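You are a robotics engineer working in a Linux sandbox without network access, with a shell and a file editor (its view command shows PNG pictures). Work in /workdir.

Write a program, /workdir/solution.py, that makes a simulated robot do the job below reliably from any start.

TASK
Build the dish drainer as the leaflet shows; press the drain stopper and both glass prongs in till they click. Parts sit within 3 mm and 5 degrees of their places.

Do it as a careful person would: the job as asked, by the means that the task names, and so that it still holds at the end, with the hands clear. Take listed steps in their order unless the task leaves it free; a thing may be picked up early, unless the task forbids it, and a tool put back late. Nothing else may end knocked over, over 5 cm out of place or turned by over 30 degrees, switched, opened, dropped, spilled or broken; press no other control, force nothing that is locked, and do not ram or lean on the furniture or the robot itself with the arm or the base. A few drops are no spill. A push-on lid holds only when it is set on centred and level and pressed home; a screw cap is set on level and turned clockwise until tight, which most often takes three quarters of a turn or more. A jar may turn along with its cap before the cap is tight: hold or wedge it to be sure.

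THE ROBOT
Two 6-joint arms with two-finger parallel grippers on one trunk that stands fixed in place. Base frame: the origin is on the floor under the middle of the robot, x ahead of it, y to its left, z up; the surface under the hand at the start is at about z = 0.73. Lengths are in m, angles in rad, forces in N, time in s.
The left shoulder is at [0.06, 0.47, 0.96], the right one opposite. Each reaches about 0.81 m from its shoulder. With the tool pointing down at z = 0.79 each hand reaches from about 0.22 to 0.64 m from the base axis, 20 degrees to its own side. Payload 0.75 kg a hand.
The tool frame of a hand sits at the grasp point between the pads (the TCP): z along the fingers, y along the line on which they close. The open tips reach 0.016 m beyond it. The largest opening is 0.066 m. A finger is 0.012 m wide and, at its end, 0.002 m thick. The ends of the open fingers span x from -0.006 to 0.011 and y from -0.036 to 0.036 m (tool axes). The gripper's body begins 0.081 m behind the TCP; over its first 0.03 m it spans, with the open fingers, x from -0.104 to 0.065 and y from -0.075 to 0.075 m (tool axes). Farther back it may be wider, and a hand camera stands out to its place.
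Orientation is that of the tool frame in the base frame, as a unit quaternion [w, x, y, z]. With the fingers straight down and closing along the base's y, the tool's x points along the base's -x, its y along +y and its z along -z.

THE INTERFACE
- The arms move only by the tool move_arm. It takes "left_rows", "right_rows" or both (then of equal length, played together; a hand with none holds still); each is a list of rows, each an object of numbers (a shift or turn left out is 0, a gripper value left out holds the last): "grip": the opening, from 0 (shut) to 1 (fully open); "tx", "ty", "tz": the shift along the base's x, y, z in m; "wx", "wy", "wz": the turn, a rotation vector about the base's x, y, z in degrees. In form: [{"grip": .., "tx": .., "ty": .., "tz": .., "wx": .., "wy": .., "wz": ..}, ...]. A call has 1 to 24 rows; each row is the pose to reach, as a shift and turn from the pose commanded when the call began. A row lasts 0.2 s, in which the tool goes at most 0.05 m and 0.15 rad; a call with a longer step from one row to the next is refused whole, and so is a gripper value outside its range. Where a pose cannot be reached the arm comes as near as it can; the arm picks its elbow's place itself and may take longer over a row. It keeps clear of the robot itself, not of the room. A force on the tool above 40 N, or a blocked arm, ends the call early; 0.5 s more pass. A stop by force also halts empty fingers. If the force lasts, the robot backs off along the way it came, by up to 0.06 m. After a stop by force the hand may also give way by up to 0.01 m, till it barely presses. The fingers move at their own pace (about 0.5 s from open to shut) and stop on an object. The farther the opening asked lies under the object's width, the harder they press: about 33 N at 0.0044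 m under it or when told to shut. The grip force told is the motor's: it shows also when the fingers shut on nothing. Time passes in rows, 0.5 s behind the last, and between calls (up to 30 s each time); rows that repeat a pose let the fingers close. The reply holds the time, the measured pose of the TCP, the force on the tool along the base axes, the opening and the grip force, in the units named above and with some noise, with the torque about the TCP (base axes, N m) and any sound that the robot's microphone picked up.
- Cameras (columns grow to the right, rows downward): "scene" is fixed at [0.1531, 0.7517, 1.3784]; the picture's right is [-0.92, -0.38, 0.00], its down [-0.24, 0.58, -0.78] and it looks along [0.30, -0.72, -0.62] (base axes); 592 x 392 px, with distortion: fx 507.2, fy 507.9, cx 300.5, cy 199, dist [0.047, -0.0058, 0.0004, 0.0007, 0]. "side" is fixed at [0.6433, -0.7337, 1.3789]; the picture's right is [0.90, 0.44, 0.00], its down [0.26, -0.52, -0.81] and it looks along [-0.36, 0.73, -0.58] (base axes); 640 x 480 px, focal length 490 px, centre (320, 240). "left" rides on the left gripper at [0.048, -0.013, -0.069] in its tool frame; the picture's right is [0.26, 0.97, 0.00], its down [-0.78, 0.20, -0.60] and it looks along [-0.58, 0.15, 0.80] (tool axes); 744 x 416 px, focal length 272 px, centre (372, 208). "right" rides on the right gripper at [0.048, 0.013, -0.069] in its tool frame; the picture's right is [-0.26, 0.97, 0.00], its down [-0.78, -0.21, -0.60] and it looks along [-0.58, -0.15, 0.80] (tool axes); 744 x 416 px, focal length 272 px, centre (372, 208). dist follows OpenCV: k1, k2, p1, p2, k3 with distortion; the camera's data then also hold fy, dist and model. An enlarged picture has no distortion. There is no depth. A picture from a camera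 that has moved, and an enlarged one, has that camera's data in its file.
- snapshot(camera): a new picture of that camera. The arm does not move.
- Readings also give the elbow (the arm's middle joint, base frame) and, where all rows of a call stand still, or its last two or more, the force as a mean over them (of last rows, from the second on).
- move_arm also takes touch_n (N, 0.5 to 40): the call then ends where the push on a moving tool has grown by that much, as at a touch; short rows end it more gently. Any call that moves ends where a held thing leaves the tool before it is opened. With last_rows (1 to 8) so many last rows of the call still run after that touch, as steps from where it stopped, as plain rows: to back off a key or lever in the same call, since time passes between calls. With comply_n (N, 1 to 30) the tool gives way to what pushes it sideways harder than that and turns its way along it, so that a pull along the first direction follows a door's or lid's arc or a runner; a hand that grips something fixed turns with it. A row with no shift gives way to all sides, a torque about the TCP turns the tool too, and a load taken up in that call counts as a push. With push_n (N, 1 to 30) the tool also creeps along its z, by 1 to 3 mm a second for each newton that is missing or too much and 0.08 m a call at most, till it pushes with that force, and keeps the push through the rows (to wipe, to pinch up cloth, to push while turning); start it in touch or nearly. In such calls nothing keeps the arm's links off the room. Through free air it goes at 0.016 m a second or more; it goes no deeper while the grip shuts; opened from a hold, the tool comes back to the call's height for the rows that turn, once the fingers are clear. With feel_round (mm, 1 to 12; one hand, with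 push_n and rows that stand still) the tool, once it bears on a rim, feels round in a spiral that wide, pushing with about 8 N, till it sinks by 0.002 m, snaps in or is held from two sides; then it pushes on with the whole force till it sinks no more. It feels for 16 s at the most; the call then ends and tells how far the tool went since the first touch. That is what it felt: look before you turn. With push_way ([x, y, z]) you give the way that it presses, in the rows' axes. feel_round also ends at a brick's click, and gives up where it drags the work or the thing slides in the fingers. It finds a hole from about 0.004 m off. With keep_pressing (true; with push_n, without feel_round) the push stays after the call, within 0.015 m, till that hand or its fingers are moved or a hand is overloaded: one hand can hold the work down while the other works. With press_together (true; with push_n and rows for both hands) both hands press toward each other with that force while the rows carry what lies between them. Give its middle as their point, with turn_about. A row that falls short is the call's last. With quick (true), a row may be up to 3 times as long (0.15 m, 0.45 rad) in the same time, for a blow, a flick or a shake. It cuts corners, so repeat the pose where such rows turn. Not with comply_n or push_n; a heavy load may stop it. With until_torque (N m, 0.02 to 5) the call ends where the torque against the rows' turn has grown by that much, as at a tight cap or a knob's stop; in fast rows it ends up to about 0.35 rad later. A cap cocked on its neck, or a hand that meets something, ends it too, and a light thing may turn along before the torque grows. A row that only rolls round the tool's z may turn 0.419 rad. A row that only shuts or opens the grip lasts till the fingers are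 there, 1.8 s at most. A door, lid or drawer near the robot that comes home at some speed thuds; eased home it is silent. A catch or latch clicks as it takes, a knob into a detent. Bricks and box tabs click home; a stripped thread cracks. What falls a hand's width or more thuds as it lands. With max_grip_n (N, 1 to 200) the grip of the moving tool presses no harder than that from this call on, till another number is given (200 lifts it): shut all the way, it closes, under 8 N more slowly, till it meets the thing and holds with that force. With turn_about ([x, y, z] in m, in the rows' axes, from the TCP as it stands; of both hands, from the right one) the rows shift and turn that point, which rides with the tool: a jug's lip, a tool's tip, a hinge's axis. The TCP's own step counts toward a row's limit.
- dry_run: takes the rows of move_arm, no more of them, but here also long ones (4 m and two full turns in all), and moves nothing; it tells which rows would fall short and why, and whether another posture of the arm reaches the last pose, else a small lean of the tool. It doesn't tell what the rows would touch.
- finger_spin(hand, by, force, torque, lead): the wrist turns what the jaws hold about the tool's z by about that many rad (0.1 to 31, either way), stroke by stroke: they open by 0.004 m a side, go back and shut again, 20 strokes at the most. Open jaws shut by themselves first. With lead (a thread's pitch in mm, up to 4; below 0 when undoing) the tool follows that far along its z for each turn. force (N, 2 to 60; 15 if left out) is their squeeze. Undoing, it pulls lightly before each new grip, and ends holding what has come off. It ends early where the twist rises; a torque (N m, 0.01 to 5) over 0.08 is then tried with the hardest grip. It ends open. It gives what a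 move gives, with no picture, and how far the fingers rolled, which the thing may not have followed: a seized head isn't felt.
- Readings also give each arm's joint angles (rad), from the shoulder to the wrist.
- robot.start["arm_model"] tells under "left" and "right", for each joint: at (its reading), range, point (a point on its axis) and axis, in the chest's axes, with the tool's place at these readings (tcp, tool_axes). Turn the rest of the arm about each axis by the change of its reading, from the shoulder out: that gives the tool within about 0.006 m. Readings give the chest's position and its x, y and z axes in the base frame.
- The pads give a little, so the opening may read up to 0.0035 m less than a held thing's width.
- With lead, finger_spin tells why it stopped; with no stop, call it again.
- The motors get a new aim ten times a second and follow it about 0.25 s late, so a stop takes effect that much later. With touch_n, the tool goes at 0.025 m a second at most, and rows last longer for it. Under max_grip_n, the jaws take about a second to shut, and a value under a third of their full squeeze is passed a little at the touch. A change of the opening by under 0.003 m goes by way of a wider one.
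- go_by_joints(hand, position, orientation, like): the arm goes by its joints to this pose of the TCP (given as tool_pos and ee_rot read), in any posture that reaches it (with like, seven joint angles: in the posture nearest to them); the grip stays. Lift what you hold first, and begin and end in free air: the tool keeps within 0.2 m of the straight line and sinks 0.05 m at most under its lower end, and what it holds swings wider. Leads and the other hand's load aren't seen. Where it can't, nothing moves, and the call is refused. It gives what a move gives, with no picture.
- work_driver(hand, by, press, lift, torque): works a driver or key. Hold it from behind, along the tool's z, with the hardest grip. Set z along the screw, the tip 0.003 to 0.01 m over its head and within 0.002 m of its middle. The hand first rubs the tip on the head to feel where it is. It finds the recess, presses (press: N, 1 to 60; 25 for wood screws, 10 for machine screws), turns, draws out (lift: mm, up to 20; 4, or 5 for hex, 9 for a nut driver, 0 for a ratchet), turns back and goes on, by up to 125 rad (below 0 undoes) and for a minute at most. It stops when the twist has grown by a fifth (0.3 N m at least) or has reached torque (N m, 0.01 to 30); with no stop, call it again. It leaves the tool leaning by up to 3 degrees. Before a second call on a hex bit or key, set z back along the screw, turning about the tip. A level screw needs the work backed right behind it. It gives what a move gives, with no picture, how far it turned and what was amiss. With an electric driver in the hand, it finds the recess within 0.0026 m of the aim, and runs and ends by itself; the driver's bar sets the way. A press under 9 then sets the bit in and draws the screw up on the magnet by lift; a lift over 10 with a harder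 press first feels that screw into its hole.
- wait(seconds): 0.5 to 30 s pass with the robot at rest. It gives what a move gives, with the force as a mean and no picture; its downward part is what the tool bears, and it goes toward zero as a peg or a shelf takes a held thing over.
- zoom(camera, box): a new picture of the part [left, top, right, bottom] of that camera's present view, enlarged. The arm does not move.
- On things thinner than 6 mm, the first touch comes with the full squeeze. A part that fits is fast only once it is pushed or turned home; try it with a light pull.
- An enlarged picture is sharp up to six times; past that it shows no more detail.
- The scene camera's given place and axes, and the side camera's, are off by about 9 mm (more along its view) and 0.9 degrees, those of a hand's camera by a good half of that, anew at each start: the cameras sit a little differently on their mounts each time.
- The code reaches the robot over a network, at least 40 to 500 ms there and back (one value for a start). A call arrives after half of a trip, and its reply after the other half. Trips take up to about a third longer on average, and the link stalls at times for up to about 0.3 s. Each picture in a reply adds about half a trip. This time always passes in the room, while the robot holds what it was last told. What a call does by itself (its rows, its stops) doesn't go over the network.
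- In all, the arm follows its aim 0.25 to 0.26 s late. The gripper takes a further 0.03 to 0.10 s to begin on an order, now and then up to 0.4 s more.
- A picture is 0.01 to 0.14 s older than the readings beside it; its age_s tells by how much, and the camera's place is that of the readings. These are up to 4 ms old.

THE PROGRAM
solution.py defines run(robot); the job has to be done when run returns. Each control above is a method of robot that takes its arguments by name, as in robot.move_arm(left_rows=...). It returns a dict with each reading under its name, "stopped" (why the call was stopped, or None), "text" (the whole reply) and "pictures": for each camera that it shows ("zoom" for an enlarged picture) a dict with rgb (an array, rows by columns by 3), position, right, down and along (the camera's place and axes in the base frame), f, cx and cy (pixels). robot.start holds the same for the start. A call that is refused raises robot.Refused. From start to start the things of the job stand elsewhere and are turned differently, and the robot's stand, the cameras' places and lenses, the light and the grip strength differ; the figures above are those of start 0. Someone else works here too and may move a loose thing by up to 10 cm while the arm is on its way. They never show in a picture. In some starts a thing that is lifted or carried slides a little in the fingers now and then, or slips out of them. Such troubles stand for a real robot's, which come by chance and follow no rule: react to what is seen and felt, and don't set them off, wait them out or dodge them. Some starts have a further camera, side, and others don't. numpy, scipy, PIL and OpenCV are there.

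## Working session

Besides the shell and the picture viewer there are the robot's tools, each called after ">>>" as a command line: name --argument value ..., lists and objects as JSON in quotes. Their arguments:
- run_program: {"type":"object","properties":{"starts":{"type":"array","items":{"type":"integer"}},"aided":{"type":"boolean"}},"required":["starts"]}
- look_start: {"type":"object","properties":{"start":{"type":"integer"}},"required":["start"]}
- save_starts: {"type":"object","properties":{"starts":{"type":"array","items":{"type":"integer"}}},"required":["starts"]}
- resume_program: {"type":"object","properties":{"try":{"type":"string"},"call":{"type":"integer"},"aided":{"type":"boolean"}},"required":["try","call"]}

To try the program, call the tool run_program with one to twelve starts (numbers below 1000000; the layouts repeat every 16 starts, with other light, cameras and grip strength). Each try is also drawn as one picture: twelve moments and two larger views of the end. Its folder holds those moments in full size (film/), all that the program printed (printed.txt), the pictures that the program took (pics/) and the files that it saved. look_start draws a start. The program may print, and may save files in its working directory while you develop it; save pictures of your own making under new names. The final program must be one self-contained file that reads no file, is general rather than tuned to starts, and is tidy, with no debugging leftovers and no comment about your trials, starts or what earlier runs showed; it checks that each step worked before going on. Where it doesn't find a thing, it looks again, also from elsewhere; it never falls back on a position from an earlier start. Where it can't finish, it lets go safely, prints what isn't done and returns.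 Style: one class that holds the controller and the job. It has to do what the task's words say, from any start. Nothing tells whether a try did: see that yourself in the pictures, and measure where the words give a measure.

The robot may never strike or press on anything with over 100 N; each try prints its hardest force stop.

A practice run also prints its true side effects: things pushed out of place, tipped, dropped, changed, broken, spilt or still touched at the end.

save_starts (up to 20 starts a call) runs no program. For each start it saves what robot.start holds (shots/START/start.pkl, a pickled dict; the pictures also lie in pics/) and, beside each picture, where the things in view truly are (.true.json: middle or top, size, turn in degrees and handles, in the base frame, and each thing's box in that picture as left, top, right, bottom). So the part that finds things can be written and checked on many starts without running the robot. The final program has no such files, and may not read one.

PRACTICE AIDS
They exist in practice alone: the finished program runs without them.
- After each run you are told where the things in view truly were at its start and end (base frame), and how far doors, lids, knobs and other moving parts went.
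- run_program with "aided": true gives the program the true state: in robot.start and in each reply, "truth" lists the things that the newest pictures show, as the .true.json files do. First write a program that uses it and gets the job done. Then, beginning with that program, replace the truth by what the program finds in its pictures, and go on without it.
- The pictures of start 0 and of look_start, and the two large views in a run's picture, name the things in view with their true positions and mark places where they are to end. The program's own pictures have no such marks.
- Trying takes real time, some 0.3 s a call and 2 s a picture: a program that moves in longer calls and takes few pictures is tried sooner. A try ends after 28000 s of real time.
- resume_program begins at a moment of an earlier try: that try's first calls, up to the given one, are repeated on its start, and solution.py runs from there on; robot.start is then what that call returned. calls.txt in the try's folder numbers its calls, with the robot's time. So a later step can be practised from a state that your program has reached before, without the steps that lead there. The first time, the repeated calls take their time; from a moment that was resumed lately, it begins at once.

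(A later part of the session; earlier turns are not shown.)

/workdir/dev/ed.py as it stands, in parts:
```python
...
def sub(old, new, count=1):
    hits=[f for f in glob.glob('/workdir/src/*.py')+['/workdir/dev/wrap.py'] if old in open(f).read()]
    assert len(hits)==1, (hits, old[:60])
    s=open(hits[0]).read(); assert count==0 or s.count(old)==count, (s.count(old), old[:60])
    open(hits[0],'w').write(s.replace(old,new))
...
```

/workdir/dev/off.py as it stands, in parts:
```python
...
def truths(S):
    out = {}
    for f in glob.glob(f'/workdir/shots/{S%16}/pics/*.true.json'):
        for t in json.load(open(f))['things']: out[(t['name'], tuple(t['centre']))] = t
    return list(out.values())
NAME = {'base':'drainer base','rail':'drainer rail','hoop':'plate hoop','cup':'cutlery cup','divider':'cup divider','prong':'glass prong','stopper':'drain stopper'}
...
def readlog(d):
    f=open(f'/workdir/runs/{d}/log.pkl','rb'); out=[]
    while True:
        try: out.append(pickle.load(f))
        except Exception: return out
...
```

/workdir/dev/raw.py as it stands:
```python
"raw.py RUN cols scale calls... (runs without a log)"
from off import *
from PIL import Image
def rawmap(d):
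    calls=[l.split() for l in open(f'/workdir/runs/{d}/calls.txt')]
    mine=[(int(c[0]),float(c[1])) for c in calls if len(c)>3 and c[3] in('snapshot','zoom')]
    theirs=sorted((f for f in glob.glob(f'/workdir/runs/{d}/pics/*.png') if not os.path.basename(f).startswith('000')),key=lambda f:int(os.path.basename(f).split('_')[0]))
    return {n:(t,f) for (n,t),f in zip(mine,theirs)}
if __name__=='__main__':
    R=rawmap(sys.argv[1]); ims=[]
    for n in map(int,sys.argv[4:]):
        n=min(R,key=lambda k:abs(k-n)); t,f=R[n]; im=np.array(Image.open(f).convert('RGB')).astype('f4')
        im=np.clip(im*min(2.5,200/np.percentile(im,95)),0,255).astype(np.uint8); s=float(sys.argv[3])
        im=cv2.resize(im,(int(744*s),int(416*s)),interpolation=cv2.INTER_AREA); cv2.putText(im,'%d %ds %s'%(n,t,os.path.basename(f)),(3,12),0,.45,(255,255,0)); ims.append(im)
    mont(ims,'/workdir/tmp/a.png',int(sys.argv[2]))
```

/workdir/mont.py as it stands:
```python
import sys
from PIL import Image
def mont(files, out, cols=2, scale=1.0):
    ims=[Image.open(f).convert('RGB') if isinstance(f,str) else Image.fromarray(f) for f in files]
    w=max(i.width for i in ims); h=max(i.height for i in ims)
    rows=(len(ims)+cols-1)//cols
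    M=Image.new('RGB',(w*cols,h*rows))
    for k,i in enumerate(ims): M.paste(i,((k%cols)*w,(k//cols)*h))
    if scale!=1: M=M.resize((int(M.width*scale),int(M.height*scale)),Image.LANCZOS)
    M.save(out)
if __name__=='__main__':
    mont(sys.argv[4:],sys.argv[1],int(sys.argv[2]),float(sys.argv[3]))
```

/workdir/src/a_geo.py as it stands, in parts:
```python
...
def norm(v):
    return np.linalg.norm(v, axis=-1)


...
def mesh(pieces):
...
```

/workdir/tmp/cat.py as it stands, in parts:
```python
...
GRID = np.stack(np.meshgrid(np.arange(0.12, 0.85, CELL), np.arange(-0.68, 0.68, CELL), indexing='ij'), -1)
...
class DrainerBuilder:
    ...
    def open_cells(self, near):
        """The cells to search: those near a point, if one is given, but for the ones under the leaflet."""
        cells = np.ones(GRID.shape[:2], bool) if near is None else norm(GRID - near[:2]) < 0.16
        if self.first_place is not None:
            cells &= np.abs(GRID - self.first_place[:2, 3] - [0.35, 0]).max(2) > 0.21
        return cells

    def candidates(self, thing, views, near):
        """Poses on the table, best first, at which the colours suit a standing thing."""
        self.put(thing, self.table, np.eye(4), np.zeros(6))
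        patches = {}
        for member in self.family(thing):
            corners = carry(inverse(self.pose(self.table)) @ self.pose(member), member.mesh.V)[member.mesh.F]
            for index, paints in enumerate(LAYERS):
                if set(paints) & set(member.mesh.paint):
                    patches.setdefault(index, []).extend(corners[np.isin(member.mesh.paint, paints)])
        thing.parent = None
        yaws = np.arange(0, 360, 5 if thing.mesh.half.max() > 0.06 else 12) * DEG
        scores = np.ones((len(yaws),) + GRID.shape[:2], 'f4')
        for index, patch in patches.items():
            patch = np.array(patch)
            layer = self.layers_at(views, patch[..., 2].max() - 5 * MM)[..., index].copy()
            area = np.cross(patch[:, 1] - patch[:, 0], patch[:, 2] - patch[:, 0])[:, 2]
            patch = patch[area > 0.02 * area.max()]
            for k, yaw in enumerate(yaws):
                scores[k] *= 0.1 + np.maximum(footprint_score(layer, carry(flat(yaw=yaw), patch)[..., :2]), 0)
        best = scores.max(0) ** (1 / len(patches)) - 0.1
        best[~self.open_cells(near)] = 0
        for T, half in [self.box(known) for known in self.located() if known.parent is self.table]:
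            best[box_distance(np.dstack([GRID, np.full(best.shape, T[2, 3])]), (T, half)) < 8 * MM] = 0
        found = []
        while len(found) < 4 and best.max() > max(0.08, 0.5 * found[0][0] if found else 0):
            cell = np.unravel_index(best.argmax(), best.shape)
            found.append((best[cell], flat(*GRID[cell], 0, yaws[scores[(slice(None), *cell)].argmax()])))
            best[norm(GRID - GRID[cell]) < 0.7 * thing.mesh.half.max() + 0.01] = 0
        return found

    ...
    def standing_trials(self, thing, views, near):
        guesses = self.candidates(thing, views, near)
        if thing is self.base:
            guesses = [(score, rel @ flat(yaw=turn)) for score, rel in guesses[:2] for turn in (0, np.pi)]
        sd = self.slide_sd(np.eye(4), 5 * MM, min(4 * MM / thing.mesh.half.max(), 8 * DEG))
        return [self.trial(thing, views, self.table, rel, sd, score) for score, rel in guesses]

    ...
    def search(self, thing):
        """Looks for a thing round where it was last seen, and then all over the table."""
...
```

View /workdir/tmp/a.png

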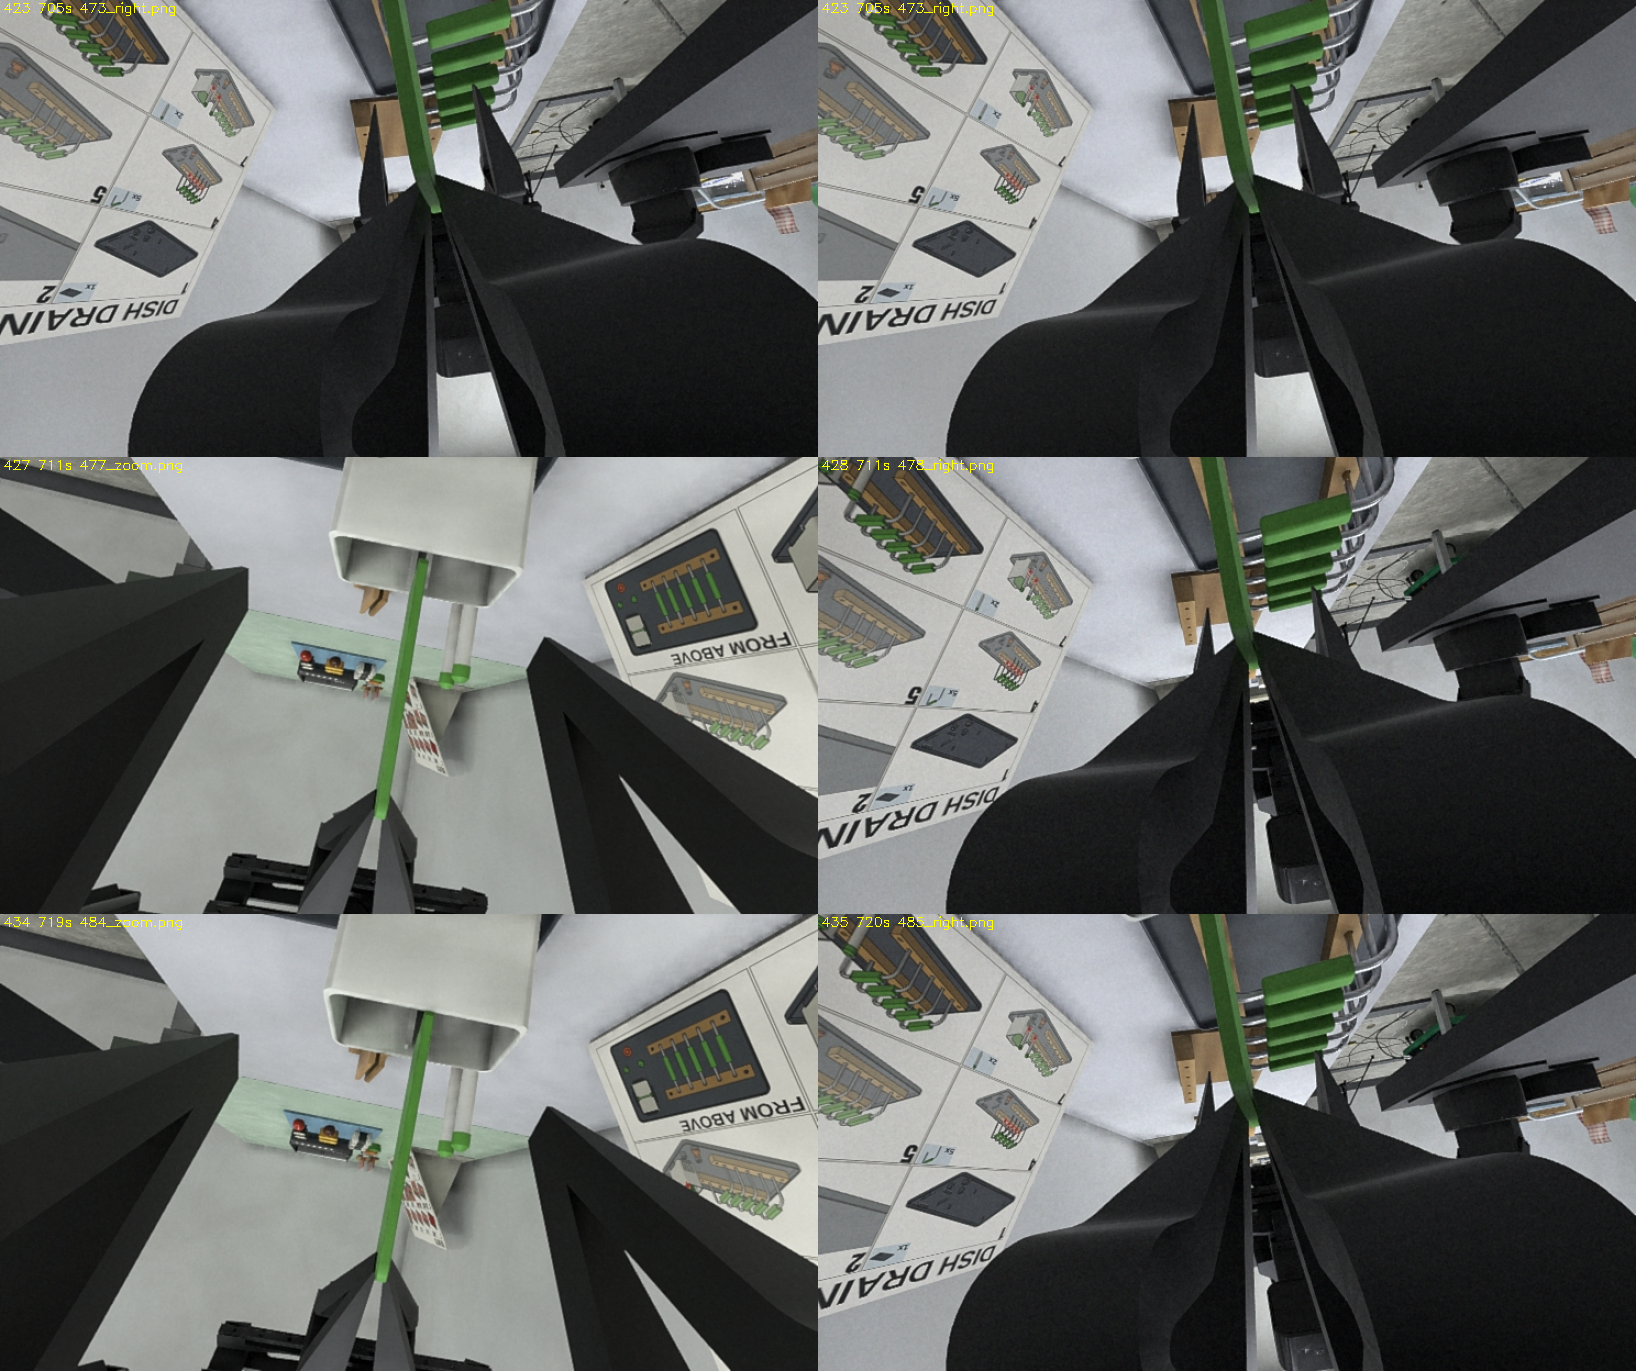

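```bash
cd /workdir/dev; sed -n '/def offset/,/def plan_for/p' ../src/e_plan.py | head -70; grep -n "def cup_mesh" -A22 ../src/a_geo.py; grep -n "divider" ../src/a_geo.py; for d in ../runs/02[4-9]_start* ../runs/031_*; do [ -f $d/log.txt ] && awk -v d=$(basename $d) '/PLACE divider/{on=1} on&&/watch/{w=$0; sub(/.*cam-target/,"",w)} on&&/ held \[/{h=$0; sub(/.*inhand/,"",h)} /PICK divider|PASS divider/{p=$5} on&&/steer/&&/push [2-9]/{n++} on&&/ grip /{print d,p,w,h,n+0; on=0;n=0}' $d/log.txt; done | sed 's/\[[^]]*\]\[[^]]*\]//' 
```

```text
    def offset(self, part, seat):
        """How far a part's lower end is off the line of a seat, and how high over it."""
        rel = inverse(self.seat_pose(seat)) @ self.pose(part)
        swing = 0 if part.kind in ROUND else abs(rel[1, 0]) * part.mesh.half[:2].max()
        return norm(rel[:2, 3]) + swing, rel[2, 3]

    def engaged(self, part, seat):
        aside, height = self.offset(part, seat)
        return aside < 0.012 and height < seat.depth + 5 * MM and self.pose(part)[2, 2] > 0.95

    def foot_heights(self, part, seat):
        return carry(inverse(self.seat_pose(seat)) @ self.pose(part), part.mesh.corners[::2])[:, 2]

    def entered(self, part, seat):
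        """Whether a part is well into a seat. A rail is so as soon as it is on one of its pegs."""
        aside, height = self.offset(part, seat)
        if part.kind == 'rail':
            return aside < 0.012 and self.foot_heights(part, seat).min() < seat.depth - 6 * MM
        return aside < 4.5 * MM and height < seat.depth - 4 * MM

    def supply(self, kind):
        """The loose parts of a kind; one that is in a hand or half in a seat goes before the others."""
        loose = [part for part in self.located() if part.kind == kind and not part.seat]
        held = [part for part in loose if self.is_held(part)]
        begun = [part for part in loose for seat in self.seats
                 if seat.kind == kind and not seat.part and self.engaged(part, seat)]
        return held or begun[:1] or loose

    def room_costs(self, arm, holds, poses, boxes, part_box):
        """The cost of crowding for tool poses, given as a row for each hold."""
        balls = grip_balls(holds, arm.side)[:, None]
        body = balls[0, 0][balls[0, 0, :, 2] < -0.072]
        return (self.crowding(poses, balls, boxes, 3 * MM + 0.6 * balls[..., 3])
                + self.crowding(poses, body, [self.box(self.base), part_box], 0.015))

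    def mistrust(self, arm, poses):
        """A cost for tool poses like those at which the arm has failed."""
        return sum(1.5 * np.exp(-(apart(poses, failed) / 0.025) ** 2) for failed in arm.failed)

    def effort(self, arm, holds, poses, lift):
        """The cost of reaching tool poses, given as a row for each hold, and of lifting from them."""
        reach = np.maximum(strain(arm.shoulder, poses), strain(arm.shoulder, raised(poses, lift)))
        return holds.cost[:, None] + reach + self.mistrust(arm, poses)

    def pick_costs(self, arm, part):
        """The costs of taking a loose part, by hold, lean and spin."""
        holds = self.holds[part.kind]
        poses = self.pose(part) @ (holds.leans[:, None] @ holds.spins).reshape(-1, 4, 4) @ holds.tools[:, None]
        cost = self.effort(arm, holds, poses, 0.05) + 10 * (poses[..., 2, 2] > -0.5)
        boxes = self.obstacles(but=(part, self.base)) + boxes_on(self.pose(self.base), RIM_BOXES)
        boxes.append(self.trunk_for(arm, poses.reshape(-1, 4, 4)[cost.argmin()]))
        cost += self.room_costs(arm, holds, poses, boxes, self.box(part)) if cost.min() < 30 else 1e4
        return cost.reshape(len(cost), len(holds.leans), -1) + holds.lean_cost[:, None]

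    def put_costs(self, arm, holds, seat, shifts=((0, 0, 0),)):
        """The costs of setting a part into a seat, by shift of the seat, hold and spin."""
        T, model = self.seat_pose(seat), self.meshes[seat.kind]
        poses = T @ holds.spins @ holds.tools[:, None]
        room = self.room_costs(arm, holds, poses, self.obstacles(but=[self.base] + self.supply(seat.kind)),
                               (T @ frame(model.middle), model.half)) + 1e4 * ~holds.upright[:, None]
        return np.array([room + self.effort(arm, holds, frame(shift) @ poses, seat.lift) for shift in shifts])

    def present_hold(self, arm):
        """The hold that a hand has on its part, in the form of a table of holds."""
        holds, tool = self.holds[arm.held.kind], inverse(self.in_hand(arm))
        nearest = [apart(holds.tools, tool).argmin()]
        return Record(tools=tool[None], spins=holds.spins, nearest=nearest[0], opening=holds.opening[nearest],
                      width=holds.width[nearest], cost=holds.cost[nearest], upright=holds.upright[nearest])

    def plan_for(self, arm, seat):
327:def cup_mesh():
328-    pieces = [lathe([(None, 0), (6, 0)] + bead(6, 3.5, 90, 0.8) + [(3.5, 3), (None, 3)],
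329-                    ['white'] * 2 + ['rim'] * 6 + ['inner', 'inner', '~inner'], half=(22, 36), n=4)]
330-    pieces += [block(3, 1.5, 3, 85, ['~inner', 'inner', 'white'], (x, y, 0)) for x in (-22.5, 22.5) for y in (-4, 4)]
331-    return mesh(pieces)
332-
333-
334-def prong_mesh():
335-    profile = [(None, 0), (3, 0), (4, 1), (4, 14), (7, 14), (7, 99), (8, 99), (8, 110), (4, 114), (None, 114)]
336-    return mesh([lathe(profile, ['white'] * 5 + ['green'] * 4)])
337-
338-
339-def stopper_mesh():
340-    profile = [(None, 0), (7, 0), (8, 1), (8, 7), (12.5, 7), (12.5, 10.2), (7, 10.2), (7, 25), (5, 27), (None, 27)]
341-    return mesh([lathe(profile, 'orange')])
342-
343-
344-def finger_mesh(opening):
345-    # Sections along a finger: z, front edge, back edge, thickness. The fingers toe in by 6 degrees.
346-    cuts = [(16, 8.6, -1.5, 1.25), (-11.8, 14.1, -11.4, 10.8), (-29.8, 17.75, -17.95, 16.7), (-40.8, 20.1, -22, 19.6),
347-            (-45.8, 27.3, -23.9, 18.6), (-51.8, 27.5, -26, 19), (-58.8, 25, -26, 19), (-80, 20, -22, 19)]
348-    rings = []
349-    for z, front, back, thick in cuts:
1:"""Builds the dish drainer: stopper, two rails, five hoops, cup, divider, two prongs.
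361:            'cup': cup_mesh(), 'divider': mesh([slab(24.5, 2, 52.5, 8, 0.8, 52.5)]), 'prong': prong_mesh(),
363:            'divider rack': mesh([block(35, 22, 0, 10, 'wood')] + cheeks),
371:         'divider rack': [('divider', (0, 0, 10), 30)],
377:         + [('cup', (*CUP, 8), 10.5), ('divider', (*CUP, 11), 84)] + [('prong', (*p, 10), 14) for p in SOCKETS])
381:TELLTALE = {'stopper': 'orange', 'rail': 'wood', 'hoop': 'green', 'divider': 'green', 'prong': 'green'}
389:         'divider': [(99, 12, 4, 24, 0, 50), (96, 0, 49, 64, 90, 20)],
396:              'divider': [(45, 0, 49, 64, 90, 30, 90, 0, 6)],
024_start12 R30/12  [-163 112 75]   err [-1.5 -0.8 -0.3] tilt 0.6/1 0
024_start2 R5/0  [-240 94 95]   err [1.2 -0.2 0.1] tilt 0.6/0 4
024_start3 R50/0  [-134 158 143]   err [0.9 1.0 1.7] tilt 0.5/179 0
024_start5 L35/12  [-118 145 151]   err [0.4 0.0 -0.4] tilt 2.5/3 14
024_start5 L35/12  [-149 -188 183]   err [1.6 0.2 0.5] tilt 0.5/0 8
024_start5 L50/12  [68 171 72]   err [0.5 1.2 -0.2] tilt 2.3/2 9
024_start5 R35/12  [-32 222 87]   err [1.3 0.1 0.9] tilt 0.3/1 0
024_start8 L40/12  [-145 -173 174]   err [0.6 0.9 -0.3] tilt 0.6/180 2
025_start32 R10/0  [-230 87 109]   err [1.1 0.4 -0.4] tilt 1.0/0 2
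025_start33 R35/0  [-35 185 137]   err [-0.1 0.5 0.9] tilt 0.7/0 2
025_start34 R5/0  [-252 96 110]   err [0.9 -0.1 -0.3] tilt 0.6/0 2
025_start35 R45/0  [-25 175 81]   err [2.1 -0.3 -0.2] tilt 0.5/0 1
025_start36 R40/0  [-82 202 96]   err [-1.1 0.4 0.4] tilt 0.5/1 2
025_start37 R0/0  [-244 93 106]   err [2.3 0.4 0.4] tilt 0.3/0 3
025_start38 R5/0  [-233 95 102]   err [2.2 0.4 -0.5] tilt 0.5/0 0
025_start39 R0/0  [-252 98 105]   err [0.0 -0.8 -0.4] tilt 0.5/0 0
025_start40 R10/0  [-248 96 104]   err [-0.1 -0.2 0.5] tilt 0.3/0 0
025_start41 R0/0  [-236 92 110]   err [-0.2 0.7 0.9] tilt 0.2/0 2
027_start47 R10/0  [-237 97 101]   err [2.0 -0.1 -0.5] tilt 0.5/0 2
027_start49 R35/0  [-188 133 162]   err [1.1 0.5 0.3] tilt 0.7/0 2
027_start50 R10/0  [-211 85 90]   err [0.4 0.2 -0.4] tilt 0.4/0 0
027_start54 R5/0  [-249 92 103]   err [2.8 0.2 0.1] tilt 0.6/0 2
027_start58 R45/0  [-94 202 167]   err [-0.0 0.1 0.5] tilt 0.3/1 2
027_start59 R45/0  [-159 107 147]   err [0.1 0.2 0.5] tilt 0.3/0 0
027_start60 R5/0  [-242 96 106]   err [-1.1 -1.0 0.4] tilt 0.1/0 0
027_start61 R10/0  [-194 77 87]   err [0.8 -0.1 0.3] tilt 0.6/1 0
027_start62 R5/0  [180 143 83]   err [0.4 -1.1 -0.6] tilt 0.5/0 2
027_start64 R15/0  [-203 82 93]   err [-0.2 0.5 -0.3] tilt 0.0/0 4
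028_start51 R45/0  [-32 191 80]   err [1.4 1.2 1.3] tilt 1.0/0 4
028_start52 R50/0  [-142 169 175]   err [-2.2 -1.4 0.1] tilt 0.4/0 6
028_start53 R0/0  [-241 95 107]   err [1.8 -0.1 0.5] tilt 0.7/0 0
028_start55 R0/0  [-237 92 111]   err [-1.4 -0.8 0.2] tilt 0.2/0 2
028_start56 R10/0  [-240 99 108]   err [0.0 -0.3 0.7] tilt 0.4/0 2
028_start57 R0/0  [-246 97 108]   err [1.0 -0.5 0.0] tilt 0.3/0 0
028_start63 R15/0  [-208 82 86]   err [0.9 0.4 0.3] tilt 0.5/0 0
028_start74 R40/0  [-37 192 149]   err [-0.4 0.1 -0.1] tilt 1.0/1 2
028_start76 R5/0  [-204 160 98]   err [-0.5 -1.4 -0.2] tilt 0.3/0 0
028_start77 R10/0  [-202 78 87]   err [0.8 0.5 0.8] tilt 0.2/0 2
028_start78 R5/0  [167 125 82]   err [-0.8 -0.1 -0.4] tilt 0.5/1 4
028_start94 R5/0  [127 177 94]   err [1.9 -2.0 0.3] tilt 0.7/1 0
031_start203 R40/0  [-114 142 142]   err [-0.1 0.7 0.1] tilt 0.4/0 2
031_start210 R10/0  [-206 79 87]   err [0.5 0.7 0.3] tilt 0.9/1 2
```

```bash
cd /workdir/dev; cat > t61.py <<'E'
from off import *
import re,collections
from scipy.spatial.transform import Rotation as Ro
rows=collections.defaultdict(list)
for f in sorted(glob.glob('/workdir/runs/0*/log.txt')):
    d=f.split('/')[-2]
    if int(d[:3]) not in (20,21,22,25,27,28,31): continue
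    L={x[1]:x for x in readlog(d) if x[0]!='view'}
    cur=None
    for l in open(f):
        w=l.split()
        if len(w)<3 or not w[0].isdigit(): continue
        if w[2]=='PLACE': kind,arm=w[3],w[4]; cur=None; on=True
        elif w[2]=='watch' and 'kind' in dir() and on:
            v=np.array(re.search(r'\[(.*)\]',l).group(1).split(),float); q=L[int(w[0])][3][arm+'_ee_rot']; R=Ro.from_quat([*q[1:],q[0]]).as_matrix()
            cur=dict(d=d,a=np.degrees(np.arcsin(abs(v@R[:,1])/np.linalg.norm(v))),stuck=0,mouth=0,n=w[0]); rows[kind].append(cur)
        elif w[2]=='STUCK' and cur: cur['stuck']=1
        elif w[2]=='steer' and cur and 'push None' not in l and 'push 0' not in l:
            h=float(re.search(r'\[(.*?)\]',l).group(1).split()[2])
            if h>dict(stopper=7,rail=14,hoop=22,cup=10.5,divider=84,prong=14)[kind]-2.5: cur['mouth']=1
        elif w[2] in('grip','FAILED'): on=False; cur=None
for k,r in rows.items():
    print(k,end=': ')
    for lo,hi in((0,12),(12,25),(25,40),(40,91)):
        s=[x for x in r if lo<=x['a']<hi]; print('%d-%d n=%d stuck=%d mouth=%d'%(lo,hi,len(s),sum(x['stuck'] for x in s),sum(x['mouth'] for x in s)),end=' | ')
    print()
E
python3 t61.py; sed -n '/^def hand_balls/,/^def grip_balls/p' ../src/a_geo.py
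```

```text
def hand_balls(opening, side):
    """Balls (x, y, z, radius) in tool axes that cover the fingers, the gripper and its camera."""
    finger = [(0, 1, 14.5, 1.5), (7, 1, 14.5, 1.5), (-2, 4, 5, 3), (8, 4, 5, 3), (-5, 8, -8, 6), (8, 8, -8, 6),
              (-9, 12, -25, 9), (8, 12, -25, 9), (-13, 16, -47, 12), (16, 16, -47, 12), (-10, 18, -70, 13),
              (8, 18, -70, 13)]
    fingers = np.array([(x, s * y, z, r) for x, y, z, r in finger for s in (-1, 1)])
    body = [(x, y, -98, 19) for x in (-12, 12) for y in (-58, -29, 0, 29, 58)]
    body += [(x, y, -90, 9) for x in (-22, 22) for y in (-66, 66)]
    body += [(0, 0, z, 36) for z in (-140, -170, -200)]
    body += [(-45, 0, -130, 24), (-84, 0, -114, 35), (52, -15 * side, -76, 18)]
    travel = np.vstack([np.sign(fingers) * [0, 0.5, 0, 0], np.zeros((len(body), 4))])
    return np.vstack([fingers, body]) * MM + np.multiply.outer(opening, travel)


def grip_balls(holds, side):Traceback (most recent call last):
  File "/workdir/dev/t61.py", line 15, in <module>
    v=np.array(re.search(r'\[(.*)\]',l).group(1).split(),float); q=L[int(w[0])][3][arm+'_ee_rot']; R=Ro.from_quat([*q[1:],q[0]]).as_matrix()
                                                                   ~~~~~~~~~~~~~~~^^^^^^^^^^^^^^^
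KeyError: 'right_ee_rot'
```

```bash
cd /workdir/dev; sed -i "s/q=L\[int(w\[0\])\]\[3\]\[arm+'_ee_rot'\]/q=next(L[n][3][arm+'_ee_rot'] for n in range(int(w[0]),-1,-1) if arm+'_ee_rot' in L[n][3])/" t61.py; python3 t61.py
```

```text
stopper: 0-12 n=0 stuck=0 mouth=0 | 12-25 n=3 stuck=0 mouth=0 | 25-40 n=10 stuck=0 mouth=0 | 40-91 n=50 stuck=0 mouth=4 | 
rail: 0-12 n=3 stuck=0 mouth=0 | 12-25 n=1 stuck=0 mouth=1 | 25-40 n=8 stuck=0 mouth=0 | 40-91 n=93 stuck=4 mouth=15 | 
hoop: 0-12 n=14 stuck=0 mouth=0 | 12-25 n=35 stuck=1 mouth=1 | 25-40 n=27 stuck=2 mouth=1 | 40-91 n=176 stuck=7 mouth=6 | 
cup: 0-12 n=3 stuck=0 mouth=0 | 12-25 n=7 stuck=0 mouth=0 | 25-40 n=33 stuck=0 mouth=0 | 40-91 n=15 stuck=0 mouth=0 | 
divider: 0-12 n=6 stuck=1 mouth=1 | 12-25 n=5 stuck=0 mouth=0 | 25-40 n=4 stuck=0 mouth=0 | 40-91 n=32 stuck=1 mouth=0 | 
prong: 0-12 n=3 stuck=0 mouth=0 | 12-25 n=1 stuck=0 mouth=0 | 25-40 n=11 stuck=0 mouth=0 | 40-91 n=77 stuck=1 mouth=2 | 
```

```bash
cd /workdir/dev; python3 raw.py 030_start203 3 0.65 513 515 518 520 523 525 531 537 545 551 557 562 568 574 581
```

```text
(no output)
```

View /workdir/tmp/a.png

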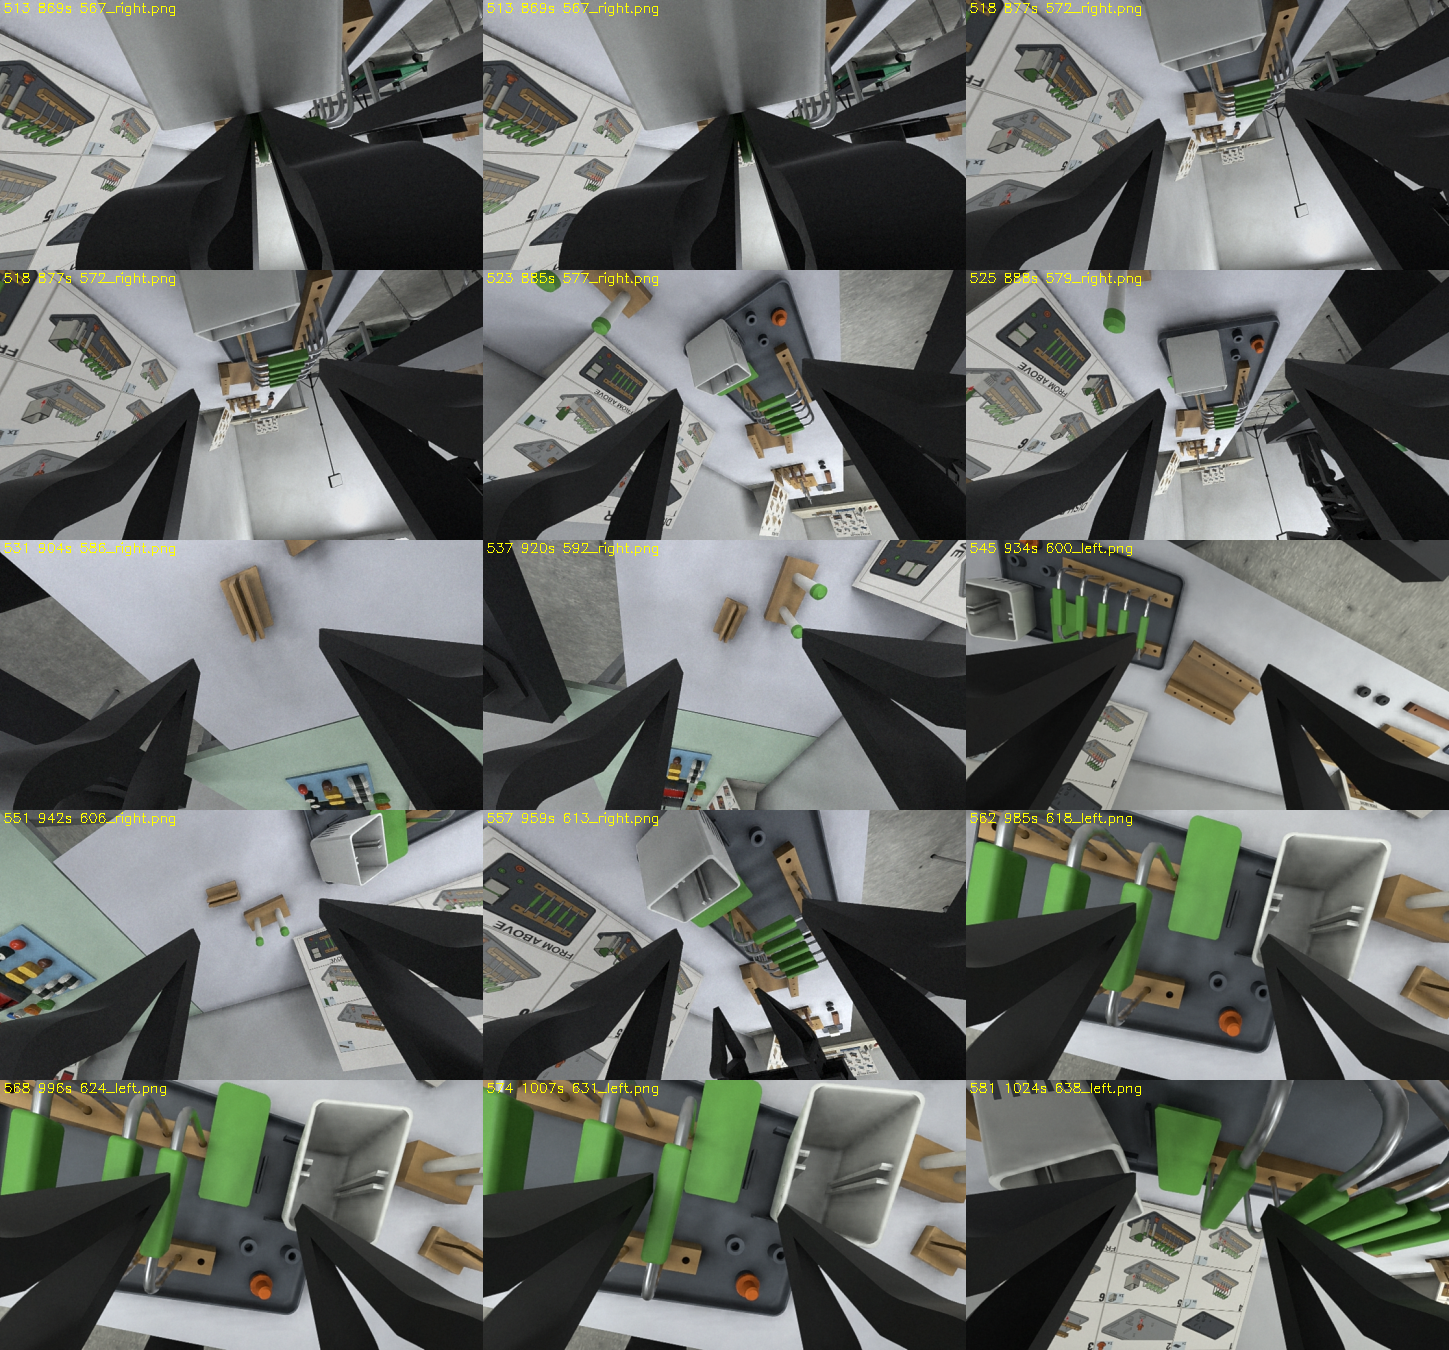

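```bash
cd /workdir; sed -n '/def plan_for/,$p' src/e_plan.py; sed -n '/^def tightness/,/^def [a-su-z]/p;/^def strain/,/^def [a-rt-z]/p' src/a_geo.py; cat dev/ed.py
```

```text
    def plan_for(self, arm, seat):
        """The cheapest way to set a part into a seat with the hold that the hand has on it."""
        hold = self.present_hold(arm)
        costs = self.put_costs(arm, hold, seat)
        return Record(arm=arm, part=arm.held, seat=seat, spin=hold.spins[costs.argmin()], cost=costs.min())

    def pass_costs(self, giver, given, kind):
        """By the giver's and the taker's hold: the cost of a change of hands, the taker's spin and the meeting."""
        holds, meetings = self.holds[kind], MEETINGS @ frame(-self.meshes[kind].middle)

        def hand(arm, table, spins):
            tools = (spins @ table.tools[:, None]).reshape(-1, 4, 4)
            poses, balls = meetings @ tools[:, None], grip_balls(table, arm.side).repeat(len(spins), 0)
            upturn = 5 * np.maximum(poses[..., 2, 2] + 0.2, 0) + 0.2 * (1 - meetings[:, 2, 2])
            return strain(arm.shoulder, poses) + upturn, carry(tools, balls[..., :3]), balls[0, :, 3]

        spins = len(holds.spins)
        giving, own, radii = hand(giver, given, holds.spins[:1])
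        taking, far, _ = hand(self.other(giver), holds, holds.spins)
        both = (radii[:, None] + radii)[:, None]
        costs, places = np.zeros((len(own), len(far))), np.zeros((len(own), len(far)), int)
        for k, centres in enumerate(own):
            room = cdist(centres, far.reshape(-1, 3)).reshape(len(radii), len(far), -1) - both
            total = giving[k] + taking
            costs[k] = total.min(1) + tightness((room / (3 * MM + 0.5 * both)).min((0, 2)), 1)
            places[k] = total.argmin(1)
        costs, places = costs.reshape(len(own), -1, spins), places.reshape(len(own), -1, spins)
        spin = costs.argmin(2)
        return (0.3 + given.cost[:, None] + holds.cost + costs.min(2), spin,
                meetings[np.take_along_axis(places, spin[..., None], 2)[..., 0]])

    def with_passes(self, kind, costs):
        """Costs by hand and hold, lowered wherever a change of hands or two come cheaper."""
        holds = self.holds[kind]
        if holds.passes is None:
            holds.passes = self.pass_costs(self.arms[0], holds, kind)[0]
        for _ in range(2):
            costs = np.minimum(costs, [(holds.passes + costs[1]).min(1), (holds.passes.T + costs[0]).min(1)])
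        return costs

    def costs_ahead(self, seat, shift=(0, 0, 0)):
        """By hand and hold, the cost of getting a held part into a seat."""
        holds = self.holds[seat.kind]
        return self.with_passes(seat.kind, [self.put_costs(arm, holds, seat, [shift])[0].min(1) for arm in self.arms])

    def fetch_costs(self, kind):
        """By hand and hold, the cost of getting hold of a part of a kind."""
        costs = np.full((2, len(self.holds[kind].tools)), 1e4)
        for part, (k, arm) in product(self.supply(kind), enumerate(self.arms)):
            if part is arm.held:
                costs[k, self.present_hold(arm).nearest] = 0
            elif not self.is_held(part):
                costs[k] = np.minimum(costs[k], self.pick_costs(arm, part).min((1, 2)))
        return self.with_passes(kind, costs)

    def seat_costs(self, seats, shifts=((0, 0, 0),)):
        """The costs of filling seats, by shift of the base and seat."""
        fetch = {kind: self.fetch_costs(kind) for kind in {seat.kind for seat in seats}}
        return np.min([[(self.put_costs(arm, self.holds[seat.kind], seat, shifts).min(2) + fetch[seat.kind][k]).min(1)
                        for seat in seats] for k, arm in enumerate(self.arms)], 0).T

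    def best_pick(self, seat, shift=(0, 0, 0)):
        """The part, the hand and the hold to begin with for a seat, leaving suitable parts for the seats like it."""
        parts, holds = self.supply(seat.kind), self.holds[seat.kind]
        seats = ([seat] + [s for s in self.waiting() if s.kind == seat.kind and s is not seat])[:len(parts)]
        ahead = np.array([self.costs_ahead(s, shift) for s in seats])
        picks = np.array([[self.pick_costs(arm, part) for arm in self.arms] for part in parts])
        picks[picks > picks.min((1, 2, 3, 4), keepdims=True) + 2] = np.inf
        total = picks + ahead[:, None, :, :, None, None]
        least = total.min((2, 3, 4, 5))
        least[1:] = 0.8 * np.minimum(least[1:], 5)
        choice = linear_sum_assignment(least)[1][0]
        hand, hold, lean, spin = np.unravel_index(total[0, choice].argmin(), picks.shape[1:])
        return Record(arm=self.arms[hand], part=parts[choice], hold=hold, spin=holds.spins[spin],
                      tool=holds.leans[lean] @ holds.spins[spin] @ holds.tools[hold])

    def base_ways(self, but=()):
        """Shifts of the base that are free of the other things, each with the corner of its way."""
        T, half = self.box(self.base)
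        others = [t for t in self.located() if t.parent is self.table and not any(t is b for b in [self.base, *but])]
        outline = np.array(list(product(np.linspace(-1, 1, 13), np.linspace(-1, 1, 7), [0])))
        points = np.reshape([carry(self.box(t)[0], outline * t.mesh.half) for t in others], (-1, 3))
        points[:, 2] = T[2, 3]
        margin = np.minimum(box_distance(points, (T, half)) - MM, 0.012)
        home = self.first_place[:3, 3] - self.pose(self.base)[:3, 3]
        ways = []
        for dx, dy in product(np.arange(-0.1, 0.001, 0.0125), np.arange(-0.15, 0.151, 0.015)):
            shift = (home + [dx, dy, 0]) * [1, 1, 0]
            for corner in (shift / 2, shift * [1, 0, 0], shift * [0, 1, 0]):
                stops = np.vstack([np.linspace(0, corner, 6), np.linspace(corner, shift, 6)])
                if norm(shift) > 0.02 and (box_distance(points - stops[:, None], (T, half)) > margin).all():
                    ways.append((corner, shift))
                    break
        return ways

    def rim_hold(self, stops):
        """The cheapest pinch on the base's rim for sliding it by the given shifts: cost, arm and tool pose."""
        spots = ([(x, y, 0) for x in (-100, -50, 0, 50, 100) for y in (-103, 103)]
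                 + [(x, y, 90) for x in (-158, 158) for y in (-60, 0, 60)])
        choices = [(x, y, h + turn, tilt) for (x, y, h), turn, tilt in product(spots, (0, 180), (-25, 0, 25))]
        tools = np.array([frame(np.array([x, y, 17]) * MM, attitude(h, t)) @ frame(-PAD) for x, y, h, t in choices])
        base, family, options = self.pose(self.base), self.family(self.base), []
        own = [self.box(t) for t in family[1:]] + [TABLE_BOX]
        lever = np.abs(np.cross((base @ tools)[:, :3, 3] - base[:3, 3], stops[-1] / norm(stops[-1]))[:, 2])
        holds = Record(cost=6 * lever + np.abs(choices)[:, 3] / 80)
        poses = np.array([frame(stop) for stop in [np.zeros(3), *stops]]) @ base @ tools[:, None]
        for arm in self.free_arms():
            balls = hand_balls(self.RIM_OPENING, arm.side)
            margin = 3 * MM + 0.6 * balls[:, 3]
            cost = self.effort(arm, holds, poses, 0) + self.crowding(poses, balls, self.obstacles(family), margin)
            cost = cost.max(1) + self.crowding(poses[:, 0], balls, own, margin)
            options.append((cost.min(), arm, tools[cost.argmin()]))
        return min(options, key=lambda option: option[0])

    def best_slide(self, seat):
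        """A slide of the base that eases this seat or the later ones, or None. The seat's part may be in its way."""
        free, parts = [(None, np.zeros(3))] + self.base_ways(), self.supply(seat.kind)
        ways = free + (self.base_ways(but=parts) if len(parts) == 1 and parts[0].parent is self.table else [])
        shifts, blocked = np.array([shift for _, shift in ways]), np.arange(len(ways)) >= len(free)
        later = [s for s in self.waiting() if s is not seat and (s.kind == seat.kind or len(self.fitted('rail')) == 2)]
        costs = self.seat_costs([seat] + later, shifts)
        total = costs[:, 0] + 0.5 * np.minimum(costs[:, 1:], 4).sum(1) + 2 * norm(shifts) + 0.5 * blocked
        for k in np.argsort(total)[:15]:
            if total[k] < total[0] - 0.4:
                cost, arm, tool = self.rim_hold(ways[k])
                if cost < 3:
                    return Record(arm=arm, tool=tool, stops=ways[k], blocked=blocked[k])
        return None

def strain(shoulder, T):
    """A cost for tool poses that passes 1 near the ends of the arm's reach and of its joints' ranges."""
    q = np.abs(joints_for(shoulder, T))
    span = norm(wrist_of(T) - shoulder)
    excess = [(span - 0.55) / 0.035, (0.26 - span) / 0.06, (q[..., 3] - 1.2) / 0.8, (0.75 - q[..., 4]) / 0.35,
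              (q[..., 4] - 1.85) / 0.22, (q[..., 5] - 2.0) / 0.7]
    return sum(np.maximum(e, 0) ** 4 for e in excess) + 0.05 * q[..., 5]


def hand_balls(opening, side):
def tightness(room, margin):
    """A cost that rises from 0 at the margin to 4 where there is no room."""
    return 4 * np.maximum(1 - room / margin, 0) ** 2


def box_distance(points, box):
import glob
def sub(old, new, count=1):
    hits=[f for f in glob.glob('/workdir/src/*.py')+['/workdir/dev/wrap.py'] if old in open(f).read()]
    assert len(hits)==1, (hits, old[:60])
    s=open(hits[0]).read(); assert count==0 or s.count(old)==count, (s.count(old), old[:60])
    open(hits[0],'w').write(s.replace(old,new))
def method(name, new):
    "replace a method (or function) of the solution"
    import re
    for f in glob.glob('/workdir/src/*.py'):
        s=open(f).read()
        mm=re.search(r'^( *)def %s\(.*?(?=^\1(?:def |# -----)|^\S|\Z)'%name, s, re.S|re.M) if ('    def %s('%name) in s else re.search(r'^()def %s\(.*?\n(?=\S|\Z)'%name, s, re.S|re.M)
        if mm:
            tail='' if not new.strip() else '\n\n' if mm.group(1) else '\n\n\n'
            open(f,'w').write(s[:mm.start()]+new.strip('\n')+tail+s[mm.end():]); return
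    raise KeyError(name)
```

```bash
cd /workdir/dev; grep -n "^STANDOFF" ../src/a_geo.py; python3 - <<'E'
from ed import *
sub("""        best[~self.open_cells(near)] = 0
""","""        best[~self.open_cells(near) | (GRID[..., 0] < TABLE_EDGE + thing.mesh.half[:2].min())] = 0
""")
sub("for score, rel in guesses[:2] for turn","for score, rel in guesses for turn")
E
grep -n "^TABLE\b\|^TABLE " -B2 -A3 ../src/a_geo.py; python3 - <<'E'
from off import *
xs=[]
for S in range(16):
    T=truths(S); print(S,[(t['name'][-4:],t['centre'][:2]) for t in T if t['name']=='drainer base'], min(t['centre'][0] for t in T if t['name'] in NAME.values()), max(abs(t['centre'][1]) for t in T if t['name'] in NAME.values()))
print({t['name'] for S in range(16) for t in truths(S)})
E
```

```text
97:STANDOFF = frame((0, 0, -0.08))
18-MM = 1e-3
19-DEG = np.pi / 180
20:TABLE = 0.73
21-
22-
23-# ---------------------------------------------------------------- rigid motions
0 [('base', [0.494, -0.008])] 0.273 0.403
1 [('base', [0.544, 0.037])] 0.353 0.45
2 [('base', [0.539, -0.027])] 0.377 0.375
3 [('base', [0.546, 0.113])] 0.342 0.502
4 [('base', [0.536, 0.055])] 0.359 0.433
5 [('base', [0.458, -0.071])] 0.271 0.439
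6 [('base', [0.42, -0.047])] 0.235 0.385
7 [('base', [0.471, -0.08])] 0.287 0.449
8 [('base', [0.468, -0.022])] 0.283 0.406
9 [('base', [0.488, -0.054])] 0.302 0.448
10 [('base', [0.571, 0.01])] 0.386 0.447
11 [('base', [0.552, 0.047])] 0.337 0.441
12 [('base', [0.474, -0.095])] 0.303 0.404
13 [('base', [0.543, -0.07])] 0.366 0.495
14 [('base', [0.427, -0.129])] 0.248 0.487
15 [('base', [0.452, 0.084])] 0.213 0.473
{'cup divider', 'drainer rail', 'drain stopper', 'glass prong', 'hoop holder', 'prong holder', 'leaflet', 'divider rack', 'drainer base', 'plate hoop', 'cutlery cup'}
```

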